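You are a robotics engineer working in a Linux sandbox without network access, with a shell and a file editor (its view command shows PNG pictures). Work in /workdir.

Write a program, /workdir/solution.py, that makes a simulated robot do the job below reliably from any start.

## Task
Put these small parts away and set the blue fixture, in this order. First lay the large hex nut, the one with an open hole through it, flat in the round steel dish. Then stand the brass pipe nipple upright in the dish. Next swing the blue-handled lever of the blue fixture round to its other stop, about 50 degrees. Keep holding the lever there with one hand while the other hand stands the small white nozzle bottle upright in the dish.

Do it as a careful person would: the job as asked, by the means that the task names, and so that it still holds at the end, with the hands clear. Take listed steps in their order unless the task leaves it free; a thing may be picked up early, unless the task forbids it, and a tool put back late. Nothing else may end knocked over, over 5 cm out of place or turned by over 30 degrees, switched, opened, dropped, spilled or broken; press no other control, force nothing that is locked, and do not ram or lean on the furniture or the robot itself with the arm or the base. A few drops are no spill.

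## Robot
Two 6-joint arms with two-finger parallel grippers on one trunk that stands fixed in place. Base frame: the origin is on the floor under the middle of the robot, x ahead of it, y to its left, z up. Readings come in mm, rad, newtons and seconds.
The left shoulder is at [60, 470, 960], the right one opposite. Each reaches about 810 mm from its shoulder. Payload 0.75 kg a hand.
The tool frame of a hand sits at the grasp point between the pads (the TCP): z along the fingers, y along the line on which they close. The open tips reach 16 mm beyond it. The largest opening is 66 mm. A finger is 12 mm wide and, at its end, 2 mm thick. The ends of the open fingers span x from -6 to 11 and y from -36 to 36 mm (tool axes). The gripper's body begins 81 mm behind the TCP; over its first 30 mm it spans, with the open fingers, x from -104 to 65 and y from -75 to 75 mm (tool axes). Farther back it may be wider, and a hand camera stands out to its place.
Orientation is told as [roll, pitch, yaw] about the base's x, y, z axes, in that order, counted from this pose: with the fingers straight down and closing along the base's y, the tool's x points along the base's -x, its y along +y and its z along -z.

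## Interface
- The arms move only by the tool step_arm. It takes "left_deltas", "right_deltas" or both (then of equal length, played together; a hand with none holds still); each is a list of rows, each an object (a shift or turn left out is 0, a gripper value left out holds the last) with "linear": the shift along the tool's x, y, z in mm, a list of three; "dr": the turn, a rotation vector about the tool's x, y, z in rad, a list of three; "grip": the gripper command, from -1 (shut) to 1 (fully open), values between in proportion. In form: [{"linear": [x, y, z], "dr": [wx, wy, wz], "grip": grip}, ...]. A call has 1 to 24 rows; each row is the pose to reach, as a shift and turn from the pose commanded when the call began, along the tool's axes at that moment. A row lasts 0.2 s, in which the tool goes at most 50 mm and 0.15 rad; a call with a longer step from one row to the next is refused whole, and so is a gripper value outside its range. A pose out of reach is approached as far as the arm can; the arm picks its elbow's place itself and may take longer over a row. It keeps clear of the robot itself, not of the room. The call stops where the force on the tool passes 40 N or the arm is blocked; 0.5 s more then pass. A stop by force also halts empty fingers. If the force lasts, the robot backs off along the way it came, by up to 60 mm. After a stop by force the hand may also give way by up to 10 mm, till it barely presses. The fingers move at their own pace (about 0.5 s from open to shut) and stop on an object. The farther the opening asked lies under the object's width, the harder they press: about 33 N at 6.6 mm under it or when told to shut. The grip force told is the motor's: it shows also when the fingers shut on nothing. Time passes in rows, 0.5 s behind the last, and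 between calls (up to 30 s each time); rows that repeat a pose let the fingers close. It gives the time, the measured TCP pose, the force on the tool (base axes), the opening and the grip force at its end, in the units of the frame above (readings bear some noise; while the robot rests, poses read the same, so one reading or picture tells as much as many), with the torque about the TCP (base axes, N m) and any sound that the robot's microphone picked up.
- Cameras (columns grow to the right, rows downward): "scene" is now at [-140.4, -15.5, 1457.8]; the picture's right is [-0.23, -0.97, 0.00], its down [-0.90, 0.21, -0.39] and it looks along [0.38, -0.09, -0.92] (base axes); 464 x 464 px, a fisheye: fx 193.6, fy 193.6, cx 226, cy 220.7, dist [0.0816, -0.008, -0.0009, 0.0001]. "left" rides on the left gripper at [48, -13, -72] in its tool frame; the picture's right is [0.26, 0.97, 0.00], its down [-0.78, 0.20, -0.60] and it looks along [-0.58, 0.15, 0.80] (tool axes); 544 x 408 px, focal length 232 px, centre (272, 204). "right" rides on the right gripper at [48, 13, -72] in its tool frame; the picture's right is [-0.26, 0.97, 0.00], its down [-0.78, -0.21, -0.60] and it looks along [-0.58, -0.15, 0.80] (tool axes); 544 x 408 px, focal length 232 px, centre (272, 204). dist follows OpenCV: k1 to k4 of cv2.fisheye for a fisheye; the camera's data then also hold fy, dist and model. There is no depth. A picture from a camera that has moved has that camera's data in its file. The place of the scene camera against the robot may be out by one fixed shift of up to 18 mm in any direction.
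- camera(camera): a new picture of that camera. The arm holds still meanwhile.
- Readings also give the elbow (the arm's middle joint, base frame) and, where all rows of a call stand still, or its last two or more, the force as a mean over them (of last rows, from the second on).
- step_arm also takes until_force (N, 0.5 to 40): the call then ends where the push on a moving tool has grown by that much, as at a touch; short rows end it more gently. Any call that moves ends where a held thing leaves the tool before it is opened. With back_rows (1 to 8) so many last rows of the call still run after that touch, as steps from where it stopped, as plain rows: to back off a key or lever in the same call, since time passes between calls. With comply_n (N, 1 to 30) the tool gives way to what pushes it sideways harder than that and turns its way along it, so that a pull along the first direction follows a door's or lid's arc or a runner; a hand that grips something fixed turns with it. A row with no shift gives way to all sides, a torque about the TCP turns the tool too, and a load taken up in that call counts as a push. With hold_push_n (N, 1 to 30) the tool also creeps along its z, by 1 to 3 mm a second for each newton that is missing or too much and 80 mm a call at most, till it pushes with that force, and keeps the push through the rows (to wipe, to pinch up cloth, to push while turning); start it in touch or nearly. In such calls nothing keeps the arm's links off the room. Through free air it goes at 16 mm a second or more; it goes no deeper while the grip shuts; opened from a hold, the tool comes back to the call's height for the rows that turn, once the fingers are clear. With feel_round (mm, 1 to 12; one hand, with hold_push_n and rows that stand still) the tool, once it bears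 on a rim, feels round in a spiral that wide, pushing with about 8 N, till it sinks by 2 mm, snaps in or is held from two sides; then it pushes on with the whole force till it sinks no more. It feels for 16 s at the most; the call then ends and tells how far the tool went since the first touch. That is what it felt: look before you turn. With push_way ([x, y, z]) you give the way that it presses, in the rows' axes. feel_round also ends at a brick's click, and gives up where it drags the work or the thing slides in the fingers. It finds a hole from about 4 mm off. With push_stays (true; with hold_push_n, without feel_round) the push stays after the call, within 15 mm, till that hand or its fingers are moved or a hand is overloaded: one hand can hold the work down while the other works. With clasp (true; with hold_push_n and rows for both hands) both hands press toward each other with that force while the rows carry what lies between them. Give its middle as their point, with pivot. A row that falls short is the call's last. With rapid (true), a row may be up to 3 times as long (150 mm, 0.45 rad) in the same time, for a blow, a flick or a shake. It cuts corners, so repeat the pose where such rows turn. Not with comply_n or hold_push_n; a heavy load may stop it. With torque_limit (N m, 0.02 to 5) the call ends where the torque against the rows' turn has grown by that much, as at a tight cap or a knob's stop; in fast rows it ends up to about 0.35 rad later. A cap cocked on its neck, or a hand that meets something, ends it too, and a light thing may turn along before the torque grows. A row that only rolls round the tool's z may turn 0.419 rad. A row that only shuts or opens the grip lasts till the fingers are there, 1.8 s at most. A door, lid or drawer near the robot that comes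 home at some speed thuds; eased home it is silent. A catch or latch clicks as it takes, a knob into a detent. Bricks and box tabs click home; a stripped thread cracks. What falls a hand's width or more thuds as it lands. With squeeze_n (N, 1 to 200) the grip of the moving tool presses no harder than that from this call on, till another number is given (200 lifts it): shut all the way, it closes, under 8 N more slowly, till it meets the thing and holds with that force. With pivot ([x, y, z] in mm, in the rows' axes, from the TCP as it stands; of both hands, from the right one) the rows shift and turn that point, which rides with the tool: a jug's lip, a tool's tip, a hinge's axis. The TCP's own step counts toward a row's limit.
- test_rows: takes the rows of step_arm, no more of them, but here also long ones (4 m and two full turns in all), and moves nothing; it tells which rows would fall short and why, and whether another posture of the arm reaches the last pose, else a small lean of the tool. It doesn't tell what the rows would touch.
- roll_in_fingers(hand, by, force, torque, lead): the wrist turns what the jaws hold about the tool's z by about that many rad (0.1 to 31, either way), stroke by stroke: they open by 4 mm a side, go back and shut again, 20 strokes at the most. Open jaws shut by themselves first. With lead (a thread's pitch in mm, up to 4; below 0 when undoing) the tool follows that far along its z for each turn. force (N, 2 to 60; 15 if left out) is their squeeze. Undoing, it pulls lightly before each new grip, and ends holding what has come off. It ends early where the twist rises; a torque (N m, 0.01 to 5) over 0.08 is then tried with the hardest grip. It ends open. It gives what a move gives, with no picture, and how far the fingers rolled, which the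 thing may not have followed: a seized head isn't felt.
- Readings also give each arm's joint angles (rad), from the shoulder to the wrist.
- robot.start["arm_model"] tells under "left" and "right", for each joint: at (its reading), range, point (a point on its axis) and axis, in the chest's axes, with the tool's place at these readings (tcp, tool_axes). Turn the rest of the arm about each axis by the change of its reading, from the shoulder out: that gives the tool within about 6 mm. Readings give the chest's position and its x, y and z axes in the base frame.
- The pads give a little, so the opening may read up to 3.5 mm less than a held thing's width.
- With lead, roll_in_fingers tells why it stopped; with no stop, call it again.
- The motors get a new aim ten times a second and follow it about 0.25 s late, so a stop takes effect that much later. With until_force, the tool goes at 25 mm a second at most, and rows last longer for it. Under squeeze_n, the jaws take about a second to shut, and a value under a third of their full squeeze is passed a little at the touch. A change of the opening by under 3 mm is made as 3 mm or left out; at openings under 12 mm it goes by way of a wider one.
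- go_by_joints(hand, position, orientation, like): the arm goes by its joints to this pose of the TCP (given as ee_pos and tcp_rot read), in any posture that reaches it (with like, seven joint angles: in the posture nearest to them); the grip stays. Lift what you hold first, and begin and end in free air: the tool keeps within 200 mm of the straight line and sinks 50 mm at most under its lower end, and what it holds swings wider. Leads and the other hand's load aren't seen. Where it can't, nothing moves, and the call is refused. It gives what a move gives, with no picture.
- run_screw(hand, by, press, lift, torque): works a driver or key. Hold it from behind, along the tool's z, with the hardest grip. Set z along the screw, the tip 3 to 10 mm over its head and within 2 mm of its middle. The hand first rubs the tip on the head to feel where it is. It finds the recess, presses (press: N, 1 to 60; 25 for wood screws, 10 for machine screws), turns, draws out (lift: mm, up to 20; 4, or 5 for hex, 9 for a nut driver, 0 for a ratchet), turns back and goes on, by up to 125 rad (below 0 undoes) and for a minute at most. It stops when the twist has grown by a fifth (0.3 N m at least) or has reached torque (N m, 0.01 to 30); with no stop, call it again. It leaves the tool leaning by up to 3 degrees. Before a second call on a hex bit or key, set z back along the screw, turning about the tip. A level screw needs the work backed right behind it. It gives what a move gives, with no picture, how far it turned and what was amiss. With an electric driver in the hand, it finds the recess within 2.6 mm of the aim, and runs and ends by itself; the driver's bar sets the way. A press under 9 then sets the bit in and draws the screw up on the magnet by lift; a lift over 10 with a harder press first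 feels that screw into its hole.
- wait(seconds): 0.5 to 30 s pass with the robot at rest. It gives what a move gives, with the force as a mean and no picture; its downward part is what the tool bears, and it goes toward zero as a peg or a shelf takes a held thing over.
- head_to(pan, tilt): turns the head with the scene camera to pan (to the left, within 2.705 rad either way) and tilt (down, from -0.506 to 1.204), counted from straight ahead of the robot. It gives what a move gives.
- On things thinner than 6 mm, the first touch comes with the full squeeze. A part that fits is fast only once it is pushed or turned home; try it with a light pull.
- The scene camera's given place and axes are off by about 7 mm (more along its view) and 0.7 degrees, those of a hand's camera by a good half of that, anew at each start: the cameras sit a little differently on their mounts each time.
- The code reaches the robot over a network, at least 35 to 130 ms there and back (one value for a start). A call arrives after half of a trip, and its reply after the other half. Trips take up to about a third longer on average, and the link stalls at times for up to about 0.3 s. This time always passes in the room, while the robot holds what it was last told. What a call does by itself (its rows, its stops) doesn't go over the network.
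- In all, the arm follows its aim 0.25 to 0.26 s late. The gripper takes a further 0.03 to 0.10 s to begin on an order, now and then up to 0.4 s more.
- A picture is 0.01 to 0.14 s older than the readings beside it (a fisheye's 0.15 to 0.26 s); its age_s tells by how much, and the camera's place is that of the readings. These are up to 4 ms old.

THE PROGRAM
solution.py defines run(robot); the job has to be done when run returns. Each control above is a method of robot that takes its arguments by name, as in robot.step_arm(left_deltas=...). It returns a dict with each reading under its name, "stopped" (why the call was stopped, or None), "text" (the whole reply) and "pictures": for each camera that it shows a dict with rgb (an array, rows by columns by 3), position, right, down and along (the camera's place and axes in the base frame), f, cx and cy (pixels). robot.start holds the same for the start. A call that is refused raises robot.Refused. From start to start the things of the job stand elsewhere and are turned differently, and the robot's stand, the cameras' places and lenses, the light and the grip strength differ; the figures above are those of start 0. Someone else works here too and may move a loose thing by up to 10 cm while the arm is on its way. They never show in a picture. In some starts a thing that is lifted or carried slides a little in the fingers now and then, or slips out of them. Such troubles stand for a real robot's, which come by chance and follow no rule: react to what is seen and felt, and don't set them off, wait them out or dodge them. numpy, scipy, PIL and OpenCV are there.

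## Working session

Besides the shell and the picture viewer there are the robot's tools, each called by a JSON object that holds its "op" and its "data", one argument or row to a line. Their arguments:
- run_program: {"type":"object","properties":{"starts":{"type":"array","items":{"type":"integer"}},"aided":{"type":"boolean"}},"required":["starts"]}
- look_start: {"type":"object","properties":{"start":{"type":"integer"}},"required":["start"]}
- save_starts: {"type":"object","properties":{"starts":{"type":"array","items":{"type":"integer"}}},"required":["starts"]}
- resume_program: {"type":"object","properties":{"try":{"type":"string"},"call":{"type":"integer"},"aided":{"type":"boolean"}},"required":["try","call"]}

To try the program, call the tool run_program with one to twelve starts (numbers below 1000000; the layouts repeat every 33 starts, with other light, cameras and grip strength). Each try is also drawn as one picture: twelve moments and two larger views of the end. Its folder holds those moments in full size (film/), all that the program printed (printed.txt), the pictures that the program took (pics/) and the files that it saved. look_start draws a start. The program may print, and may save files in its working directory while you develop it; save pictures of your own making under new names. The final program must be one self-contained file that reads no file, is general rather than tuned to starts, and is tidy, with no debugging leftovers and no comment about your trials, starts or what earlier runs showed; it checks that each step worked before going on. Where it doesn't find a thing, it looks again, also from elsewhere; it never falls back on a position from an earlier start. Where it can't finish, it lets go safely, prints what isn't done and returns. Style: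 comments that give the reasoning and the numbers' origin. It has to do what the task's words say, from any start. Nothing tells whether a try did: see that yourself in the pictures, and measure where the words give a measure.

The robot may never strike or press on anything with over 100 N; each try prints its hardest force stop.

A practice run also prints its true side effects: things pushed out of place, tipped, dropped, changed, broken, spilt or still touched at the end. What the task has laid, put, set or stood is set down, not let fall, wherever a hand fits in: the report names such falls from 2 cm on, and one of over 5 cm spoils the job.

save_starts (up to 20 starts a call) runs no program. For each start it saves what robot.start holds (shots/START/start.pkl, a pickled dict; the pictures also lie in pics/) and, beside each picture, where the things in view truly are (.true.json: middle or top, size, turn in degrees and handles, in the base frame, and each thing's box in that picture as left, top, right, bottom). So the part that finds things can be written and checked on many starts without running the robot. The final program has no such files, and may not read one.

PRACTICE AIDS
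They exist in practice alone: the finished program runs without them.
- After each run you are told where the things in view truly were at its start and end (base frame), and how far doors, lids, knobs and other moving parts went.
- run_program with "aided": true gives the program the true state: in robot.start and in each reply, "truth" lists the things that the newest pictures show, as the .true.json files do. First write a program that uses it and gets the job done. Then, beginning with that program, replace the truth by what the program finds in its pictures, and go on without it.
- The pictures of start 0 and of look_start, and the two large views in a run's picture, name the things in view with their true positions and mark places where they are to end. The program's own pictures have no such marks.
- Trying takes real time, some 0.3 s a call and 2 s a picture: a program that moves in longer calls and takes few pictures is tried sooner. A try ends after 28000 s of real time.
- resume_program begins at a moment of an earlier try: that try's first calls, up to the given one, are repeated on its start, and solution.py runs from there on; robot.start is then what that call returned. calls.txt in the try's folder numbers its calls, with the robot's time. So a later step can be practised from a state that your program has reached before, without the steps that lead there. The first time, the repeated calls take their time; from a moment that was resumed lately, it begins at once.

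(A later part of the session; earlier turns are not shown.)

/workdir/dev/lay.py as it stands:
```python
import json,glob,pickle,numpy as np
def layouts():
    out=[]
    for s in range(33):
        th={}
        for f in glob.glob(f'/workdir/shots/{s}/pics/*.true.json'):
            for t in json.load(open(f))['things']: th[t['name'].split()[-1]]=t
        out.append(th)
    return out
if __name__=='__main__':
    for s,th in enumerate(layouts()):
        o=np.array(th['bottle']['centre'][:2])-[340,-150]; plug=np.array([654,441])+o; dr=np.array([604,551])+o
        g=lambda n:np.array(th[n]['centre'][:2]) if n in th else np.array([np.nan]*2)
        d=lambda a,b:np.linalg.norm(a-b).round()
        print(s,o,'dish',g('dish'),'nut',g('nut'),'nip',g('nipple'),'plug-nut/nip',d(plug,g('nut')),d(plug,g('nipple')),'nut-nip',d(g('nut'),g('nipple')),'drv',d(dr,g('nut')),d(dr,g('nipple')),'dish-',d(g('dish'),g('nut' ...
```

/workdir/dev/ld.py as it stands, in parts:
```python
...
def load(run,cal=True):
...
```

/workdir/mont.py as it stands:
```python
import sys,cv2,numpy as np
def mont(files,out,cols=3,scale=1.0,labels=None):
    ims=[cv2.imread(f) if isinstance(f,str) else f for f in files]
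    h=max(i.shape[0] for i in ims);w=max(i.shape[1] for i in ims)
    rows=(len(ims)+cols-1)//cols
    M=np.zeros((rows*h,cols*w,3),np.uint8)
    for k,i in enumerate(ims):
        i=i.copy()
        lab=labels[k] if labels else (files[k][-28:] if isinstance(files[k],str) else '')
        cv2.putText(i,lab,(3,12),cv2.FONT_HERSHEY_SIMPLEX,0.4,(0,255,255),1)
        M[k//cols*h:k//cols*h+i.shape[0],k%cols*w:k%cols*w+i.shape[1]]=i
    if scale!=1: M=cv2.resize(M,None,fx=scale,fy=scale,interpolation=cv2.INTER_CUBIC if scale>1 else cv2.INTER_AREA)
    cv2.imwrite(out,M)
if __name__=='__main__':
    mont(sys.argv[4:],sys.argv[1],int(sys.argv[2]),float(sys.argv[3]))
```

```bash
cd /workdir && cat src/p5_arm.py dev/rec.py
```

```text
# --------------------------------------------------------------------------------------
# Moving an arm. Poses are true ones; the calibration and the joints' friction are allowed for.
# --------------------------------------------------------------------------------------

FAST, CARRY, SLOW = 32.0, 20.0, 6.0  # mm a row of 0.2 s


class Arm:
    def __init__(self, robot, side):
        self.robot, self.side = robot, side
        self.calibration = Calibration(side)
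        self.take(robot.start)
        self.command = self.reading.copy()
        self.lead = np.zeros(6)  # command minus reading, midway between a joint's two ways of moving

    def take(self, reply):
        self.reading = np.array(reply[self.side + "_joint angles"])[[0, 1, 3, 4, 5, 6]] * JOINT_SIGN[self.side]
        self.opening = reply[self.side + "_width"]

    @property
    def pose(self):
        joints = self.reading + self.calibration.offsets(self.reading)
        return unwound(self.side, as_pose(*forward(self.side, joints)[:2]))

    def look(self):
        return View(self.robot.camera(camera=self.side)["pictures"][self.side], self.calibration, self.opening)

    def readings_at(self, poses):
        q = inverse(self.side, poses[:, :3], tool_axes(poses))
        return q - self.calibration.offsets(q)

    def friction(self, q):
        """How far each joint trails its command while it moves; the shoulder's grows with its load."""
        band = np.tile([0.003, 0.0, 0.008, 0.006, 0.005, 0.006], (len(q), 1))
        band[:, 1] = 0.010 + 0.011 * length((forward(self.side, q)[3] - SHOULDER[self.side])[:, :2]) / 550
        return band

    def follow(self, poses, step, opening=None):
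        """Goes through the poses in straight legs. False if the robot stopped the move."""
        path = spread_out([self.pose, *poses], step)
        if step > SLOW:  # the last row is split, so that the arm does not swing past its aim
            path = np.r_[path[:-1], path[-2] + (path[-1] - path[-2]) * np.array([[0.55], [0.85], [1.0]])]
        q = self.readings_at(path)
        q += (self.reading - q[0]) * np.linspace(1, 0, len(q))[:, None]
        band = self.friction(q)
        # Each joint is commanded ahead by its friction, in the way in which it is to move.
        way = np.clip((self.command - self.reading - self.lead) / band[0], -1, 1)
        turned_at, commands = q[0], []
        for target, width in zip(q[1:], band[1:]):
            moves = np.abs(target - turned_at) > 0.0015
            way = np.where(moves, np.sign(target - turned_at), way)
            turned_at = np.where(moves, target, turned_at)
            commands.append(target + self.lead + way * width)
        before = self.reading
        if not self.send(commands, opening):
            return False
        # What is left over is the arm's sag. It changes slowly; a sudden change is more likely a touch.
        trail = self.command - self.reading
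        moved = (np.abs(way) == 1) & (np.abs(self.reading - before) > 0.003)
        lead = np.where(moved, trail - way * band[-1], np.clip(self.lead, trail - band[-1], trail + band[-1]))
        self.lead += np.clip(lead - self.lead, -0.012, 0.012)
        return True

    def push(self, poses):
        """Adds the way from the first pose through the others to the command, wherever the arm
        has got to. That keeps the joints' friction as it is, and is meant for moves in touch."""
        q = self.readings_at(spread_out(poses, SLOW))
        return self.send(self.command + q[1:] - q[0])

    def relax(self):
        """Takes all strain out of the joints."""
        return self.send([self.reading + self.lead])

    def send(self, commands, opening=None, **options):
        """Plays joint commands as step_arm rows."""
        queue = []
        for a, b in zip([self.command, *commands], commands):
            (p, axes, _, _), (p_next, axes_next, _, _) = forward(self.side, a), forward(self.side, b)
            angle = Rotation.from_matrix(axes.T @ axes_next).magnitude()
            count = int(max(length(p_next - p) / 44, angle / 0.11)) + 1  # within a row's 50 mm and 0.15 rad
            queue += [a + (b - a) * (k + 1) / count for k in range(count)]
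        for start in range(0, len(queue), 24):
            chunk = np.array(queue[start:start + 24])
            origin, axes, _, _ = forward(self.side, self.command)
            tcps, aims, _, _ = forward(self.side, chunk)
            turns = Rotation.from_matrix(axes.T @ aims).as_rotvec()
            rows = [{"linear": shift.tolist(), "dr": dr.tolist()} for shift, dr in zip((tcps - origin) @ axes, turns)]
            if opening is not None:
                rows[0]["grip"] = float(np.clip(2 * opening / FULL_OPENING - 1, -1, 1))
            reply = self.robot.step_arm(**{self.side + "_deltas": rows}, **options)
            self.take(reply)
            self.command = chunk[-1]
            if reply["stopped"]:  # the robot has dropped the old command
                self.command, self.lead = self.reading.copy(), np.zeros(6)
                return False
        return True

    def settle(self, pose, within=2.0):
        """Corrects what friction has left of the way to a pose; returns the distance that remains."""
        for _ in range(3):
            if not within < length((self.pose - pose)[:3]) < 10:  # farther off, something is in the way
                break
            self.follow([pose], SLOW)
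        return length((self.pose - pose)[:3])

    def grip(self, opening, squeeze=200):
        """Opens or shuts to a width, and waits till the fingers are there."""
        return self.send([self.command] * 4, opening, squeeze_n=squeeze)




# ---- development only: records every call
import pickle as _pickle, time as _time, traceback as _tb
np.set_printoptions(precision=1, suppress=True, linewidth=200)
class _Rec:
    def __init__(s,robot):
        s._r=robot; s.start=robot.start; s.Refused=robot.Refused; s.log=[('start',None,s._cl(robot.start))]; s.truth={}; s.t=0; s.txt=open('trace.txt','w')
        s._t(robot.start)
    def _t(s,r):
        for t in r.get('truth') or []: s.truth[t['name'].split()[-1]]=t
        s.t=r.get('t',s.t)
    def _cl(s,r):
        o={k:v for k,v in dict(r).items() if k!='pictures'}
        o['pictures']={c:dict(p) for c,p in (r.get('pictures') or {}).items()}
        return o
    def say(s,*a): print('%d t%.0f'%(len(s.log)-1,s.t),*a,file=s.txt,flush=True)
    def __getattr__(s,n):
        f=getattr(s._r,n)
        def g(**k):
            r=f(**k); s.log.append((n,k,s._cl(r))); s._t(r)
            if r.get('stopped'): s.say('STOP',r['stopped'][:150]); print('STOP',len(s.log)-1,r['stopped'][:70])
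            if r.get('sound'): s.say('SOUND',r['sound'])
            return r
        return g
def _pl(p): return '-' if p is None else '[%.1f %.1f %.1f | '%tuple(p[:3])+' '.join('%.0f'%np.degrees(a) for a in p[3:])+']'
def _tr(shape):
    t=REC.truth.get(shape.name if shape.name!='lever' else 'arm')
    return 'true %s y%s t%s %s'%(t['centre'],t.get('yaw',''),t.get('tilt',''),t.get('now','')) if t else ''
def _wrap(owner,name,after):
    f=owner[name] if isinstance(owner,dict) else getattr(owner,name)
    def g(*a,**k):
        r=f(*a,**k); after(r,*a,**k); return r
    if isinstance(owner,dict): owner[name]=g
    else: setattr(owner,name,g)
import sys as _sys
_refine=refine
def refine(shape,views,place,spread):
    r=_refine(shape,views,place,spread); who=_sys._getframe(1).f_code.co_name
    if who not in('search','find_lever'):
        REC.say(' ',who,shape.name,'%.2f'%r[1],_pl(r[0]),'d',(r[0]-place)[:3],_tr(shape)); REC.fits.append((len(REC.log)-1,shape.name,r[0],r[1],views[-1].place,views[-1].axes))
    return r
def _bm(r,job,shape,view,rests,within):
    if within<800:
        REC.say('  match',shape.name,rests.__name__,'%.2f'%r[0],_pl(r[1]),_tr(shape))
        if r[1] is not None: REC.fits.append((len(REC.log)-1,shape.name,r[1],r[0],view.place,view.axes))
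_wrap(Job,'best_match',_bm)
_wrap(Job,'look_at',lambda r,j,p,d:REC.say('look_at',p[:3],_pl(j.left.pose) if r else None))
_wrap(Job,'survey',lambda r,j:REC.say('SURVEY',*[(a.side,a.calibration.unknowns[:6]*57.3,round(a.calibration.bench,1),a.calibration.mount-a.calibration.nominal_place,[len(m[1]) for m in a.calibration.matches]) for a in(j.left,j.right)]))
_wrap(globals(),'find_driver',lambda r,*a:REC.say('  driver',r and('%.2f'%r[0],_pl(r[1]))))
_wrap(Room,'grasp',lambda r,room,part,place,o:REC.say('GRASP',part.name,r and(_pl(r[0]),r[1].width,'cost %.1f'%room.cost(r[0][None],o,ignore=part)[0],'disp %.1f'%room.disposal(r[1])[0])))
_wrap(Arm,'settle',lambda r,a,p,*k:REC.say('  settle',a.side,'%.1f'%r,(a.pose-p)[:3]@tool_axes(p),'lead',a.lead*1000))
_wrap(Arm,'grip',lambda r,a,o,*k:REC.say('  grip',a.side,'%.0f'%o,'->',a.opening,REC.log[-1][2][a.side+'_gripper_force']))
_wrap(Arm,'push',lambda r,a,p:REC.say('  push',(a.pose-p[0])[:3],_pl(a.pose),REC.log[-1][2][a.side+'_force']))
_wrap(Job,'move',lambda r,j,way,step:REC.say('  move',_pl(way[-1]),'err',(j.left.pose-way[-1])[:3],'w',j.left.opening))
_wrap(Job,'measure_hold',lambda r,j,v:REC.say('  hold',j.hold.offset,'slant %.1f'%np.degrees(j.hold.slant),'tilt %.1f'%np.degrees(j.left.pose[4])))
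_wrap(Job,'hover',lambda r,j,*a:REC.say('HOVER',_pl(r),r is not None and 'cost %.1f'%j.room.cost(r[None],j.hold.release_opening)[0]))
_wrap(Job,'swing_lever',lambda r,j:REC.say('SWUNG %.1f'%np.degrees(j.lever[3]-j.lever_rest)))
_si=Setback.__init__
def _sb(s,*a): _si(s,*a); REC.say('SETBACK',*a); print('SETBACK',len(REC.log)-1,*a)
Setback.__init__=_sb
_run=run
def run(robot):
    global REC
    REC=_Rec(robot); REC.fits=[]; t0=_time.process_time()
    try: _run(REC)
    except Exception: print(_tb.format_exc()[-1200:])
    finally:
        print('cpu %.0f'%(_time.process_time()-t0),'calls',len(REC.log),'t',REC.t)
        _pickle.dump(REC.log,open('log.pkl','wb')); _pickle.dump(REC.fits,open('fits.pkl','wb')); REC.txt.close()
```

```bash
cd /workdir && cat src/p6_job.py
```

```text
# --------------------------------------------------------------------------------------
# The job. The left hand moves the parts and the right hand works the lever.
# --------------------------------------------------------------------------------------

# A sweep of the left camera over the bench, with the hand 160 mm or more above it. The first
# poses keep near the robot; the others are taken only as far as the room then allows.
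NEAR_SWEEP = np.array([[270, 390, 1100, -0.5, 0.1], [300, 280, 1090, -0.5, 0.25], [390, 270, 1060, -0.2, 0.55],
                       [400, 370, 1040, 0.1, 0.8], [400, 420, 1050, 0.55, 1.1]])
FAR_SWEEP = np.array([[480, 290, 1060, 0.9, 1.1], [520, 290, 1040, 0.3, 0.7]])
# The same for the right camera, over the end of the bench on that side.
LEVER_SWEEP = np.array([[480, -300, 1120, -0.6, 0], [480, -420, 1120, -0.6, 0], [540, -200, 1120, -0.6, 0.0]])
# Poses, counted from the lever's pivot, from which the right camera sees bare bench.
BENCH_LOOKS = np.array([[65, 80, 194, 1.0, 0.2], [95, 140, 164, 1.0, 0.25], [85, 60, 174, 0.6, 0.15]])
LEVER_GRIP, LEVER_WIDTH = 120.0, 28.0  # where the blue grip's middle is from the pivot, and its thickness
SWING = np.radians(50)
SURE, LIKELY = 0.48, 0.3  # from near by, the true thing rates over 0.55 and others under 0.42
ATTEMPTS = 7


class Setback(Exception):
    """Something did not go as planned."""


def leeway(shape, place, shift):
    """How far each number of a place may be off, if its position is off by about that much."""
    if is_upright(place):
        return [shift, shift, shift / 2, 0, 0, 0.12 * (len(shape.spins) > 1)]
    return [shift, shift, shift / 2, 0.1, 0.08, 0]


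class Job:
    def __init__(self, robot):
        self.left, self.right = Arm(robot, "left"), Arm(robot, "right")
        self.room = Room(self.left.calibration)
        self.overview = []  # the pictures of the first sweep
        self.hold = None  # what the left hand carries
        self.lost = {}  # where a thing was last known to be, while it is missing
        self.set_down = []  # the parts that the hand has put in the dish
        self.lever = None  # its place as last seen by the right camera
        self.lever_rest = None

    # ---- Looking round

    def survey(self):
        """Calibrates both arms and finds the dish and what stands in the way."""
        arm, calibration = self.left, self.left.calibration
        # Drawing back first keeps the hand away from the tall things on the bench's left.
        way = [np.r_[min(arm.pose[0], 300), arm.pose[1:3], 0, 0]]
        for pose in NEAR_SWEEP:
            if not arm.follow(way + [pose], FAST, FULL_OPENING):
                raise Setback("the left arm is blocked")
            way = []
            self.overview.append(arm.look())
        calibration.find_mount(self.overview)
        for view in self.overview:
            calibration.add(view)
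        if not calibration.matches:
            raise Setback("the bench can't be made out")
        self.note_driver(self.overview[2:])
        for pose in FAR_SWEEP:
            if self.room.route(arm.pose, pose, arm.opening):
                self.travel(pose)
                self.overview.append(arm.look())
                calibration.add(self.overview[-1])
        self.room.blocks = []
        self.note_driver(self.overview[2:])
        for view in self.overview:
            self.room.map_clutter(view)
        self.find_fixture()
        self.find(DISH)

    def note_driver(self, views):
        found = [match for match in (find_driver(view, self.room.bench) for view in views) if match]
        rating, place = max(found, key=lambda match: match[0], default=(0, None))
        if rating > LIKELY:
            self.room.add_driver(place)

    def find_fixture(self):
        """Finds the lever, and with it the fixture; leaves the right hand waiting above the lever."""
        arm, calibration = self.right, self.right.calibration
        calibration.bench_guess, calibration.spread[-1] = self.room.bench, 2.0  # it is the same bench
        views = []
        for pose in LEVER_SWEEP:
            arm.follow([pose], FAST, FULL_OPENING)
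            views.append(arm.look())
            rating, self.lever = find_lever(views[-1], calibration.bench) or (0, None)
            if rating > SURE:
                break
        else:
            raise Setback("the lever can't be found")
        for pose in BENCH_LOOKS:
            arm.follow([pose + np.r_[self.pivot, 0, 0]], FAST)
            views.append(arm.look())
        calibration.find_mount(views)
        for view in views[-len(BENCH_LOOKS):]:
            calibration.add(view)
        views[-len(BENCH_LOOKS) - 1].update()
        self.lever = (find_lever(views[-len(BENCH_LOOKS) - 1], calibration.bench) or (0, self.lever))[1]
        self.sight_lever(150, 10)
        self.lever_rest = self.lever[3]
        self.room.add_fixture(self.pivot, self.lever_rest)

    def look_at(self, point, distance):
        """A picture of a place from about that distance, or None if the hand can't get near."""
        pose = self.room.vantage(point, distance, self.left.opening, self.hold)
        if pose is None or self.room.route(self.left.pose, pose, self.left.opening, self.hold) is None:
            return None
        self.travel(pose)
        view = self.left.look()
        if not self.hold:
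            self.room.map_clutter(view)
        return view

    def best_match(self, shape, view, rests, within):
        """(rating, place) of the best match that lies within some distance of the camera."""
        found = [match for height, on_floor in self.room.floors()[:1 if shape is DISH else None]
                 for match in search(shape, view, rests(height), lambda p: on_floor(p) & (length(p - view.place) < within))]
        return max(found, key=lambda match: match[0], default=(0, None))

    def haunts(self, shape):
        """Places to look for a thing: where it was, where the first sweep hints at it, then everywhere."""
        last = self.room.things.pop(shape, self.lost.get(shape))
        if last is not None:
            self.lost[shape] = last
            yield last[:3]
            # It may have been moved by up to 100 mm, or have rolled as far.
            yield from last[:3] + 90 * heading(bearing(SHOULDER["left"] - last[:3]) + np.array([0, 2, -2]) * SIXTH)
        if shape is BOTTLE:  # it belongs on the fixture
            yield from (middle + (half[2] + 30) * UP for middle, _, half in self.room.ledges[:1])
        hints = sorted((self.best_match(shape, view, shape.upright, 800) for view in self.overview), key=lambda match: -match[0])
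        yield from (place[:3] for rating, place in hints if rating > LIKELY - 0.05)
        yield from (middle + half[2] * UP for middle, _, half in self.room.ledges)
        for k, x in enumerate((330, 480, 630, 760)):
            yield from (np.array([x, y, self.room.bench]) for y in range(-50, 560, 150)[::(-1) ** k])

    def find(self, shape):
        """Looks about until a picture from near by shows the thing plainly, and notes its place."""
        visited = []
        for aim in self.haunts(shape):
            # A promising match off to the side is looked at squarely before it is believed.
            while aim is not None and all(length((aim - other)[:2]) > 35 for other in visited):
                visited.append(aim)
                view = self.look_at(aim, 170 if shape is DISH else 130)
                if view is None:
                    break
                rating, place = self.best_match(shape, view, shape.upright, 420)
                if rating < SURE and shape is not DISH:
                    rating, place = max((rating, place), self.best_match(shape, view, shape.lying, 330), key=lambda match: match[0])
                if rating > SURE and length((place[:3] - aim)[:2]) < 70:
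                    self.note(shape, place)
                    return
                aim = place[:3] if rating > LIKELY else None
        raise Setback(f"the {shape.name} can't be found")

    def note(self, shape, place):
        """Takes over a thing's new place; what stands in the dish goes along with it."""
        old = self.room.things.get(shape, self.lost.get(shape))
        if shape is DISH and old is not None:
            for part in self.set_down:
                if part in self.room.things:
                    self.room.things[part][:3] += (place - old)[:3]
        self.room.things[shape] = place

    def track(self, shape, views, shift, needed=SURE):
        """Measures a thing again near its known place. False if it is not to be seen there."""
        place = self.room.things[shape]
        place, rating = refine(shape, views, place, leeway(shape, place, shift))
        if rating > needed:
            self.note(shape, place)
        return rating > needed

    # ---- Moving the parts

    def move(self, way, step):
        """Moves the left hand, and makes sure that it got there and still has what it carried."""
        arrived = self.left.follow(way, step)
        if self.hold and self.left.opening < self.hold.width - 7:
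            part, self.lost[self.hold.part], self.hold = self.hold.part, self.hold.place(self.left.pose), None
            self.lost[part][2] = self.room.bench + part.radius
            raise Setback(f"the {part.name} slipped out of the fingers")
        if not arrived:
            raise Setback("the left arm was stopped")

    def travel(self, goal):
        way = self.room.route(self.left.pose, goal, self.left.opening, self.hold)
        if way is None:
            raise Setback("there is no free way for the left hand")
        self.move(way, CARRY if self.hold else FAST)

    def pick_up(self, part):
        arm, opening = self.left, 2 * part.reach + 20
        planned = self.room.things[part]
        grasp = self.room.grasp(part, planned, opening)
        if grasp is None:
            raise Setback(f"the hand can't get at the {part.name}")
        first, hold = grasp
        self.travel(backed_off(first, 110))
        arm.grip(opening)
        # The part is measured anew from ever nearer, so that the arm's errors drop out.
        views = []
        for distance, step, shift in ((45, CARRY, 6), (0, SLOW, 3), (0, SLOW, 2)):
            views.append(arm.look())
            if not self.track(part, views[-2:], shift, SURE - 0.08):
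                raise Setback(f"the {part.name} is not where it was")
            place = self.room.things[part]
            pose = first + np.r_[0, 0, 0, (place - planned)[[3, 5]].sum(), 0]
            pose[:3] = place[:3] - tool_axes(pose) @ hold.offset
            if length((arm.pose - pose)[:3]) > 8:
                self.move([backed_off(pose, distance + 25), backed_off(pose, distance)], step)
        # Sideways the fingers centre the part themselves; the pads are 12 mm wide.
        if arm.settle(pose) > 5:
            raise Setback(f"the hand did not get to the {part.name}")
        arm.grip(0, part.squeeze)
        if not hold.width - 5 < arm.opening < 2 * part.reach + 3:
            raise Setback(f"the fingers missed the {part.name}")
        self.hold = Hold(part, arm.opening, arm.pose, self.room.things.pop(part))
        if part in self.set_down:
            self.set_down.remove(part)
        self.move([raised(pose, 18)], SLOW)
        self.measure_hold(arm.look())

    def measure_hold(self, view):
        """Sees how the part sits in the fingers now, for it may have slid or turned."""
        hold, pose = self.hold, as_pose(view.tcp, view.tool)
        place, _ = refine(hold.part, [view], hold.place(pose), [3, 3, 3, 0, 0.1, 0.12 * (len(hold.part.spins) > 1)])
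        # Much of the part is hidden, so only a clearly better fit counts as a change.
        before, now = (Template(hold.part, view, p, 100).fit(p[None], 1)[0] for p in (hold.place(pose), place))
        if now > max(before + 0.08, LIKELY):
            self.hold = Hold(hold.part, hold.width, pose, place)

    def hover(self, spot, yaw, lean):
        """Brings the part 14 mm above a spot, measuring the dish and the hold on the way down.
        Returns the pose that sets it down, or None if the plan no longer holds."""
        in_dish = self.room.in_dish(spot)
        for height, shift in ((55, 8), (14, 3)):
            goal = raised(self.hold.poses(spot, yaw, lean), height)
            if height > DISH.height:
                self.travel(goal)
            else:
                self.move([goal], SLOW)
            view = self.left.look()
            self.measure_hold(view)
            if in_dish:
                before = self.room.things[DISH]
                if self.track(DISH, [view], shift, SURE - 0.08):
                    spot = spot + (self.room.things[DISH] - before)[:3]
                elif height > DISH.height:
                    self.find(DISH)
                    return None
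            pose = self.hold.poses(spot, yaw, lean)
            if self.room.cost(pose[None], self.hold.release_opening)[0] > BLOCKED:
                return None
        return pose

    def put_down(self):
        """Sets the held part down, in the dish if the grip allows, and draws back."""
        arm, part = self.left, self.hold.part
        for _ in range(4):
            disposal = self.room.disposal(self.hold)
            if disposal is None:
                raise Setback(f"there is no room to put the {part.name} down")
            pose = self.hover(*disposal[1:])
            if pose is not None:
                break
        else:
            raise Setback(f"the {part.name} can't be brought to its place")
        self.lower(pose)
        self.let_go()
        if self.room.in_dish(disposal[1]):
            self.set_down.append(part)

    def lower(self, pose):
        """Goes down till the part rests. The force reading is mostly friction, but the arm is soft
        (about 1 N a mm), so a touch shows as the hand staying behind its command."""
        arm = self.left
        self.move([raised(pose, -1)], SLOW)
        for _ in range(5):
            before = arm.pose
            if not arm.push([before, raised(before, -3)]) or before[2] - arm.pose[2] < 1.2:
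                break
        arm.relax()

    def let_go(self):
        arm, hold, self.hold = self.left, self.hold, None
        pose = arm.pose
        self.room.things[hold.part] = hold.place(pose)
        arm.grip(hold.release_opening)
        self.move([backed_off(pose, 36)], SLOW)
        self.move([backed_off(pose, 100)], CARRY)

    def is_put_away(self, part):
        place = self.room.things.get(part)
        return part in self.set_down and place is not None and is_upright(place) and self.room.in_dish(place, 2 - part.radius)

    def check_dish(self):
        """Looks whether all that was put in the dish rests there as it should."""
        self.left.grip(FULL_OPENING)
        view = self.look_at(self.room.things[DISH], 130) or self.left.look()
        if not self.track(DISH, [view], 6):
            self.find(DISH)
        for part in self.set_down:
            if part in self.room.things:
                self.room.things[part][4] = 0  # the question is whether it is upright
            if part not in self.room.things or not self.track(part, [view], 4):
                self.find(part)

    def back_out(self):
        """After a setback: frees the hand and lifts it, without letting anything fall."""
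        arm = self.left
        arm.relax()
        if not self.hold:
            arm.grip(max(arm.opening, 50))
        low = over(self.room.bench + 90, arm.pose[2]) > 0 or self.room.cost(arm.pose[None], arm.opening)[0] > BLOCKED / 4
        if low:
            arm.follow([backed_off(arm.pose, 50)], SLOW)

    def put_away(self, *parts):
        """Sees to it that these parts rest upright in the dish, in this order."""
        trouble = None
        for _ in range(ATTEMPTS):
            try:
                if not self.hold:
                    part = next(part for part in parts if not self.is_put_away(part))
                    self.find(part)
                    self.pick_up(part)
                self.put_down()
                self.check_dish()
                if all(map(self.is_put_away, parts)):
                    return
            except Setback as setback:
                trouble = setback
                self.back_out()
        raise Setback(trouble or "it would not stay upright in the dish")

    # ---- The lever

    @property
    def pivot(self):
        return self.lever[:3] - HUB_TO_LEVER * heading(self.lever[3])

    def lever_pose(self, azimuth):
        """The right hand's pose across the blue grip when the lever points that way."""
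        pose = np.r_[self.pivot + LEVER_GRIP * heading(azimuth), azimuth, 0.15]
        pose[:3] -= tool_axes(pose)[:, 2] * 3  # a little short, so that the pads span the grip's thickest line
        return pose

    def sight_lever(self, distance, shift):
        """Measures the lever from straight behind its grasp."""
        self.right.follow([backed_off(self.lever_pose(self.lever[3]), distance)], CARRY)
        view = self.right.look()
        place, rating = refine(LEVER, [view], self.lever, [shift, shift, shift / 2, 0.04, 0, 0])
        if rating < SURE:
            rating, place = find_lever(view, self.right.calibration.bench) or (0, None)
        if rating < SURE:
            raise Setback("the lever can't be seen")
        self.lever = place

    def take_lever(self):
        arm = self.right
        for _ in range(3):
            arm.grip(LEVER_WIDTH + 24)
            self.sight_lever(120, 6)
            self.sight_lever(55, 4)
            pose = self.lever_pose(self.lever[3])
            if arm.follow([pose], SLOW) and arm.settle(pose) < 6:
                arm.grip(0, 25)
                if abs(arm.opening - LEVER_WIDTH) < 5:
                    return
        raise Setback("the lever can't be gripped")

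    def swing_lever(self):
        """Turns the lever to its other stop and leaves the hand holding it there."""
        arm = self.right
        self.take_lever()
        start = self.lever[3]
        gripped_at = bearing(arm.pose[:3] - self.pivot)

        def azimuth():
            return start + wrap(bearing(arm.pose[:3] - self.pivot) - gripped_at)

        def arc(a, b):
            return [self.lever_pose(angle) for angle in np.linspace(a, b, 2 + int(abs(b - a) / 0.08))]

        # Seen from above it turns counter-clockwise, toward the bench. The last part goes in steps
        # of 3 degrees (6 mm), until the hand falls behind: that presses on the stop with under 10 N.
        for _ in range(3):
            if arm.follow(arc(azimuth(), self.lever_rest + SWING - 0.14)[1:], SLOW):
                break
        for _ in range(9):
            before = azimuth()
            if not arm.push(arc(before, before + 0.05)):
                arm.follow(arc(azimuth(), azimuth() + 0.04)[1:], SLOW)
            if azimuth() - before < 0.015 and azimuth() - self.lever_rest > SWING - 0.1:
                break
        else:
            raise Setback("the lever did not come to its stop")
        if abs(arm.opening - LEVER_WIDTH) > 5:
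            raise Setback("the lever slipped out of the fingers")
        # A light push of 3 mm stays, to hold it against the stop.
        self.lever = np.r_[self.pivot + HUB_TO_LEVER * heading(azimuth()), azimuth(), self.lever[4:]]
        arm.relax()
        arm.push(arc(self.lever[3], self.lever[3] + 0.025))

    def leave_lever(self):
        """Lets the lever go and looks whether it has stayed at its stop."""
        self.right.relax()
        self.right.grip(LEVER_WIDTH + 24)
        self.right.follow([backed_off(self.right.pose, 36)], SLOW)
        self.sight_lever(120, 4)
        if self.lever[3] - self.lever_rest < SWING - 0.1:
            raise Setback("the lever has not stayed at its stop")

    # ---- The end

    def stand_clear(self):
        """Leaves both hands empty and above the bench; a part still held is first set down."""
        if self.hold:
            _, spot, yaw = self.room.release(self.hold, False, np.pi / 2 * np.round(self.hold.slant / 2))
            pose = self.hold.poses(spot, yaw, np.pi / 2 * np.round(self.hold.slant / 2))
            self.travel(raised(pose, 14))
            self.lower(pose)
            self.let_go()
        if self.right.opening < LEVER_WIDTH + 5:
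            self.leave_lever()


def run(robot):
    job = Job(robot)
    steps = [("finding the things", job.survey),
             ("laying the nut in the dish", lambda: job.put_away(NUT)),
             ("standing the nipple in the dish", lambda: job.put_away(NUT, NIPPLE)),
             ("swinging the lever", job.swing_lever),
             ("standing the bottle in the dish", lambda: job.put_away(NUT, NIPPLE, BOTTLE)),
             ("letting go of the lever", job.leave_lever)]
    for number, (_, step) in enumerate(steps):
        try:
            step()
        except (Setback, robot.Refused) as trouble:
            print(f"Stopped because {trouble}. Not done: {', '.join(name for name, _ in steps[number:])}.")
            break
    else:
        print("The nut, the nipple and the bottle are in the dish, and the lever is at its other stop.")
    try:
        job.stand_clear()
    except (Setback, robot.Refused) as trouble:
        print(f"The hands could not be cleared because {trouble}.")
```

View /workdir/start0/pics/000_scene.png

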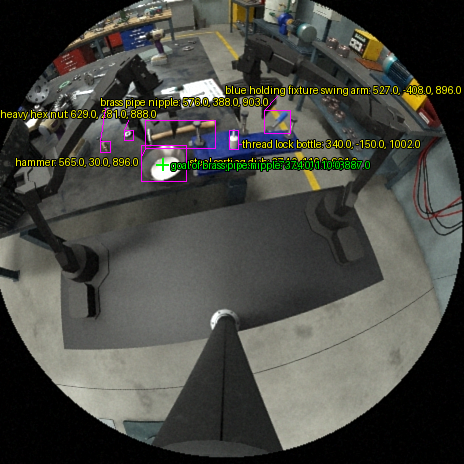

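```bash
cd /workdir && ls runs dev && cat dev/f1.py dev/g.sh dev/d2.py && sh dev/g.sh 011_start3 120 150 220
```

```text
dev:
a1.py
a2.py
a3.py
a4.py
a5.py
a6.py
a7.py
a8.py
an.py
b1.py
b2.py
b3.py
b4.py
b5.py
b6.py
b7.py
b8.py
b9.py
c1.py
c2.py
c3.py
c4.py
c5.py
cache_007_start18.pkl
cache_007_start23.pkl
cache_007_start8.pkl
d1.py
d2.py
d3.py
d4.py
e1.py
e2.py
e3.py
e4.py
e5.py
f1.py
f2.py
f3.py
fing.py
g.sh
g1.py
kin.py
lay.py
ld.py
lib0.py
mk.sh
rec.py
sfm.py
t1.py

runs:
003_start0
004_start0
004_start11
004_start22
005_start1
005_start12
005_start18
006_start0
007_start18
007_start23
007_start8
008_start12
009_start0
010_start0
011_start1
011_start2
011_start3
011_start4
011_start5
011_start6
# cols run:call ... : pictures with all fits of those calls
exec(open('/workdir/dev/ld.py').read())
S={s.name:s for s in (NUT,NIPPLE,BOTTLE,DISH,LEVER)}
ims=[];lab=[];run=None
for a in sys.argv[2:]:
    if ':' in a:
        run,a=a.split(':'); run=run.replace('_','_start'); log=pickle.load(open(f'/workdir/runs/{run}/log.pkl','rb')); fits=pickle.load(open(f'/workdir/runs/{run}/fits.pkl','rb'))
    c=int(a)
    while not log[c][2]['pictures']: c-=1
    h,p=list(log[c][2]['pictures'].items())[0]
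    v=View(p,Calibration(h),66); im=canvas(v,1); t=run[9:]+':'+str(c)
    for k,(call,name,place,rating,pl,ax) in enumerate(fits):
        if call==c:
            v.place,v.axes=pl,ax; draw(im,v,S[name],place,n=80); t+=' %s %.2f'%(name[:3],rating)
    ims.append(im); lab.append(t)
mont(ims,'v/a.png',int(sys.argv[1]),1.0 if len(ims)<7 else 0.8,lab)
awk -v a=$2 -v b=$3 '$1>=a && $1<=b' /workdir/runs/$1/trace.txt | cut -c1-${4:-140}
exec(open('/workdir/dev/ld.py').read())
exec(open('/workdir/dev/lay.py').read().split("if __name__")[0])
pl=lambda p:'[%.0f %.0f %.0f %.0f %.0f]'%(*p[:3],*np.degrees(p[3:]))
for s,th in enumerate(layouts()):
    if 'nut' not in th or 'nipple' not in th: continue
    if len(sys.argv)>1 and str(s) not in sys.argv[1:]: continue
    o=np.r_[np.array(th['bottle']['centre'][:2])-[340,-150],0]
    R=Room(Calibration('left')); R.roughness[:]=0
    cv2.circle(R.roughness,CLUTTER_GRID.cell(np.array([654,441,0])+o).astype(int).tolist(),14,9,-1)
    R.add_driver(np.r_[np.array([613,547,901])+o,0,0,np.radians(-22)]); R.add_fixture(np.array([475,-350,896])+o,LEVER_REST)
    for sh in (DISH,NUT,NIPPLE,BOTTLE): R.things[sh]=np.r_[th[sh.name]['centre'],0,0,np.radians(th[sh.name]['yaw'])+ (SIXTH/2)].astype(float)
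    at=np.array([400,300,1040,0,0.3]); t0=time.time(); out=[]
    for part in (NUT,NIPPLE,BOTTLE):
        op=2*part.reach+20
        v=R.vantage(R.things[part],130,66); 
        w0=v is not None and R.route(at,v,66) is not None
        g=R.grasp(part,R.things[part],op)
        if g is None: out.append(part.name+' NOGRASP'); continue
        pose,hold=g; c=R.cost(pose[None],op,ignore=part)[0]
        w1=R.route(v,backed_off(pose,110),66) is not None
        R.things.pop(part)
        d=R.disposal(hold); p=hold.poses(*d[1:])
        w2=R.route(raised(pose,18),raised(p,55),hold.width,hold)
        R.things[part]=hold.place(p); at=backed_off(p,100)
        out.append('%s%s %s w%d c%.0f d%.0f %s'%(part.name[:3],'' if w0 and w1 and w2 else ' NOWAY%d%d%d'%(w0,w1,bool(w2)),'%.0f/%.0f'%(np.degrees(pose[3]),np.degrees(pose[4])),hold.width,c,d[0],'' if not w2 else 'h%.0f'%(max(w[2] for w in w2)-p[2])))
    print(s,' | '.join(out),'%.0fs'%(time.time()-t0),flush=True)
120 t200   move [321.9 -202.4 1006.3 | -68 52] err [-0.9 -0.2 -3.1] w 48.0
121 t200   track bottle 0.35 [324.5 -208.1 1004.3 | 0 0 0] d [ 0.6 -0.9 -0.6] true [340.0, -200.0, 1002.0] y90.0 t0 
121 t200 SETBACK the bottle is not where it was
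123 t202   grip left 50 -> 51.0 0.1
124 t205   move [290.0 -120.3 1095.4 | -69 46] err [-1.4  0.1  2.7] w 51.0
125 t205 look_at [ 323.9 -207.2 1004.8] [288.6 -120.2 1098.1 | -69 46]
125 t205   match bottle upright 1.06 [323.9 -206.8 1005.1 | 0 0 0] true [340.0, -200.0, 1002.0] y90.0 t0 
125 t205 GRASP bottle ('[321.9 -202.0 1006.6 | -68 52]', 28, 'cost 4.0', 'disp 11.0')
126 t208   move [288.9 -122.4 1074.9 | -68 52] err [ 0.6 -0.7 -0. ] w 51.0
127 t209   grip left 48 -> 48.0 0.1
128 t209   track bottle 1.03 [323.9 -206.9 1004.8 | 0 0 0] d [ 0.  -0.1 -0.3] true [340.0, -200.0, 1002.0] y90.0 t0 
129 t211   move [308.4 -169.5 1034.3 | -68 52] err [1.4 1.5 0.2] w 48.0
130 t211   track bottle 0.47 [324.0 -207.4 1004.4 | 0 0 0] d [ 0.2 -0.5 -0.4] true [340.0, -200.0, 1002.0] y90.0 t0 
131 t213   move [322.0 -202.6 1005.8 | -68 52] err [-1.5 -1.3 -1.4] w 48.0
132 t213   track bottle 0.65 [324.5 -208.6 1004.0 | 0 0 0] d [ 0.5 -1.2 -0.4] true [340.0, -200.0, 1002.0] y90.0 t0 
133 t214   settle left 0.6 [-0.6  0.2 -0. ] lead [  2.9 -37.    0.3 -16.1  -6.7  -5.5]
134 t217   grip left 0 -> 27.0 12.9
135 t218   move [322.5 -203.8 1023.4 | -68 52] err [ 1.  -0.5 -1.2] w 27.0
136 t218   measure_hold bottle 0.34 [325.8 -208.6 1019.3 | -67 0 68] d [ 1.1 -0.1 -0.6] true [342.0, -200.0, 1018.0] y90.0 t0 
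136 t218   hold [-1.   0.3  5.3] slant 51.6 tilt 51.3
138 t225   move [321.5 186.4 980.1 | -93 52] err [0.1 1.8 6.8] w 26.7
139 t225   measure_hold bottle 0.08 [323.5 185.8 985.6 | -91 -1 68] d [1.  1.8 0.4] true [331.0, 193.0, 969.0] y58.0 t2 
139 t225   hold [-1.   0.3  5.3] slant 51.6 tilt 51.7
139 t225   track dish 0.42 [354.5 174.1 901.7 | 0 0 0] d [ 2.   0.9 -0.3] true [361.0, 181.0, 901.0] y114.0 t0 
140 t228   move [323.6 187.4 938.7 | -93 52] err [4.6 3.1 7.2] w 26.7
141 t228   measure_hold bottle 0.11 [329.2 187.4 936.4 | -92 -0 68] d [ 1.   1.4 -7.3] true [336.0, 195.0, 928.0] y58.0 t2 
141 t228   hold [-1.   0.3  5.3] slant 51.6 tilt 51.4
141 t228   track dish 0.51 [353.8 173.6 901.4 | 0 0 0] d [-0.7 -0.5 -0.3] true [361.0, 181.0, 901.0] y114.0 t0 
141 t228 HOVER [322.9 186.9 924.4 | -93 52] cost 5.9
142 t229   move [322.9 186.9 923.4 | -93 52] err [ 5.9 -2.1 15.3] w 26.7
143 t230   push [ 0.2 -0.7  0. ] [329.0 184.1 938.7 | -92 53] [3.9, 3.0, 18.5]
145 t232   grip left 42 -> 41.7 0.0
146 t234   move [329.5 213.8 959.5 | -92 53] err [-2.7  1.1 -2.9] w 41.7
147 t236   move [331.1 265.2 997.7 | -92 53] err [-0.1 -0.7  1.2] w 41.7
148 t238   grip left 66 -> 65.7 0.0
149 t243   move [335.6 192.0 1028.8 | -45 11] err [-2.1  1.5 -5.7] w 65.7
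150 t243 look_at [353.8 173.6 901.4] [333.5 193.4 1023.2 | -45 10]
150 t243   track dish 0.66 [352.2 173.2 902.5 | 0 0 0] d [-1.6 -0.4  1.1] true [361.0, 181.0, 901.0] y114.0 t0 
150 t243   track nut 0.62 [376.4 181.0 892.5 | -43 0 38] d [-0.1  0.   0.3] true [384.0, 190.0, 892.0] y-34.0 t0 
150 t243   track nipple 0.37 [349.6 136.6 904.6 | 0 0 -5] d [-1.9 -1.5 -0.2] true [358.0, 147.0, 907.0] y-33.0 t0 
```

```bash
cd /workdir && cat dev/b2.py dev/ld.py | head -50; python3 - <<'E'
import pickle
log=pickle.load(open('/workdir/runs/011_start3/log.pkl','rb'))
for c in (137,138,140,142,143,144,145,146):
    n,k,r=log[c]
    print(c,n,r.get('left_ee_pos'),r.get('left_joint angles'),r.get('left_force'),r.get('left_torque'))
print(log[142][2]['text'][:900])
print([(j['range']) for j in log[0][2]['arm_model']['left']['joints']] if isinstance(log[0][2]['arm_model']['left'],dict) and 'joints' in log[0][2]['arm_model']['left'] else log[0][2]['arm_model']['left'])
E
python3 dev/f1.py 2 011_3:136 139 141 150
```

```text
import sys,pickle,numpy as np
np.set_printoptions(precision=1,suppress=True,linewidth=200)
log=pickle.load(open(f'/workdir/runs/{sys.argv[1]}/log.pkl','rb'))
h=sys.argv[2]; a,b=int(sys.argv[3]),int(sys.argv[4])
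for i,(n,k,r) in list(enumerate(log))[a:b]:
    if n=='note': print(i,'note',k); continue
    tr={t['name'].split()[-1]:t['centre'] for t in r.get('truth') or [] if t['name'].split()[-1] in('nut','dish','nipple','bottle')}
    if h+'_ee_pos' in r:
        rows=(k or {}).get(h+'_deltas')
        print(i,n,len(rows) if rows else '',np.array(rows[-1]['linear']) if rows else '',r['t'],r[h+'_ee_pos'],r[h+'_tcp_rot'],r[h+'_width'],r[h+'_force'],(r.get('stopped') or '')[:60])
    else: print(i,n,k,tr)
import pickle,time,sys,glob,os
sys.path.insert(0,'/workdir')
from mont import mont
exec(''.join(open(f).read() for f in sorted(glob.glob('/workdir/src/p[1-6]*.py'))))
np.set_printoptions(precision=1,suppress=True,linewidth=200)
def load(run,cal=True):
    log=pickle.load(open(f'/workdir/runs/{run}/log.pkl','rb'))
    C={h:Calibration(h) for h in ('left','right')}; V={'left':[],'right':[],'scene':[]}; T={}; last=None
    for i,e in enumerate(log):
        n,k,r=e[:3]
        if 'left_width' in r: last=r
        for t in r.get('truth') or []: T[t['name']]=t
        if n=='camera':
            for h,p in r['pictures'].items():
                if h not in C: continue
                v=View(p,C[h],last[h+'_width']); v.truth=dict(T); v.call=i; V[h].append(v)
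    for h in C:
        if h=='right': C[h].bench_guess=C['left'].bench; C[h].spread[10]=3
        if V[h]:
            C[h].find_mount([v for v in V[h] if v.opening>65][:4])
            for v in V[h]:
                if cal and v.opening>44: C[h].add(v)
            for v in V[h]: v.update()
    return C,V,T
def canvas(v,s=1,gamma=0.7):
    im=(255*(v.rgb[...,::-1]/255.)**gamma).astype(np.uint8)
    return cv2.resize(im,None,fx=s,fy=s,interpolation=cv2.INTER_CUBIC)
def line(im,v,X,col=(0,255,0)):
    X=np.array(X,float); s=im.shape[1]/v.size[0]
    X=np.concatenate([a+(b-a)*np.linspace(0,1,6)[:,None] for a,b in zip(X,X[1:])])
    if (((X-v.place)@v.axes)[:,2]<10).any(): return
    u=(v.project(X)+.5)*s-.5
    cv2.polylines(im,[np.round(u*8).astype(np.int32)],False,col,1,cv2.LINE_AA,3)
def circ(c,r,n=36,ph=0): return np.array(c,float)+r*heading(np.linspace(0,2*np.pi,n+1)+ph)
def box(im,v,lo,hi,o=(0,0,0),yaw=0,col=(0,255,0)):
    c=np.array([[lo[0],lo[1]],[hi[0],lo[1]],[hi[0],hi[1]],[lo[0],hi[1]],[lo[0],lo[1]]],float)
    f=lambda X:np.array(X)@turn(2,yaw).T+o
    for z in (lo[2],hi[2]): line(im,v,f(np.c_[c,np.full(5,z)]),col)
    for p in c[:4]: line(im,v,f([[*p,lo[2]],[*p,hi[2]]]),col)
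137 step_arm [323.4, 193.6, 993.7] [0.45, -0.115, 0.0, 2.168, 1.002, 0.923, -1.815] [2.3, -0.4, 7.1] [0.11, 0.18, -0.36]
138 step_arm [322.9, 194.9, 977.0] [0.447, -0.089, 0.0, 2.203, 1.042, 0.897, -1.883] [1.6, -1.0, 7.2] [0.07, 0.25, -0.38]
140 step_arm [326.5, 197.1, 935.7] [0.431, 0.014, 0.0, 2.244, 1.133, 0.855, -2.053] [0.9, -0.7, 5.9] [-0.01, 0.2, -0.34]
142 step_arm [326.6, 191.4, 928.9] [0.435, 0.049, 0.0, 2.251, 1.201, 0.855, -2.124] [2.6, 2.9, 16.8] [0.08, -0.01, 0.06]
143 step_arm [326.6, 190.7, 928.7] [0.435, 0.051, 0.0, 2.253, 1.213, 0.855, -2.136] [3.9, 3.0, 18.5] [-0.11, 0.26, -0.28]
144 step_arm [326.5, 191.0, 928.6] [0.433, 0.051, 0.0, 2.255, 1.211, 0.857, -2.136] [9.3, -4.3, 0.1] [-0.21, 0.12, -0.08]
145 step_arm [325.8, 191.9, 927.4] [0.433, 0.051, 0.0, 2.255, 1.203, 0.857, -2.136] [8.2, -3.0, -1.9] [-0.23, 0.21, -0.17]
146 step_arm [324.8, 222.3, 946.6] [0.339, -0.019, 0.0, 2.255, 1.093, 0.967, -2.047] [-2.0, -2.1, -10.6] [0.05, -0.27, 0.38]
t: 229.2
left_ee_pos: [326.6, 191.4, 928.9]
left_tcp_rot: [0.134, -0.869, -1.768]
left_force: [2.6, 2.9, 16.8]
left_torque: [0.08, -0.01, 0.06]
left_width: 26.7
left_gripper_force: 13.9
left_joint angles: [0.435, 0.049, 0.0, 2.251, 1.201, 0.855, -2.124]
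left_elbow: [127.0, 438.9, 1257.0]
right_ee_pos: [595.0, -395.6, 893.1]
right_tcp_rot: [0.005, -0.134, 0.044]
right_force: [-1.3, -3.6, -2.9]
right_torque: [0.03, 0.51, -0.55]
right_width: 24.6
right_gripper_force: 25.8
right_joint angles: [0.141, 0.623, 0.0, 1.21, -0.009, 1.175, 0.099]
right_elbow: [281.1, -438.8, 1168.9]
left joints allow a turn about the tool's z of: [0.873, -5.061]
chest position: [-0.3, -0.2, 959.9]
chest axes: [[1.0, 0.0, 0.0001], [0.0, 1.0, 0.0001], [-0.0001, -0.0001, 1.0]]
head pan, tilt: [-0.126, 0.541]
{'at': [-0.57753, -0.26686, 0.0, 1.67569, -0.0007, 1.76226, -0.57666], 'range': [[-3.05433, 3.05433], [-1.81514, 1.22173], [0.0, 0.0], [0.03491, 3.10669], [-3.05433, 3.05433], [-1.8326, 2.19911], [-3.05433, 3.05433]], 'point': [[60.0, 470.0, -48.1], [60.0, 470.0, 0.0], [60.0, 470.0, 0.0], [41.9, 458.2, 305.1], [207.2, 565.9, 337.3], [289.9, 619.8, 353.4], [287.3, 618.2, 248.8]], 'axis': [[0.0, 0.0, -1.0], [-0.5459, 0.8378, 0.0], [0.0, 0.0, 0.0], [-0.5459, 0.8378, 0.0], [-0.8269, -0.5388, -0.1612], [-0.546, 0.8378, 0.0007], [0.0252, 0.0155, 0.9996]], 'slides': [False, False, False, False, False, False, False], 'tcp': [285.0, 616.7, 153.8], 'tool_axes': [[-0.9997, -0.0015, 0.0244], [-0.0019, 0.9999, -0.0155], [-0.0244, -0.0155, -0.9996]]}
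```

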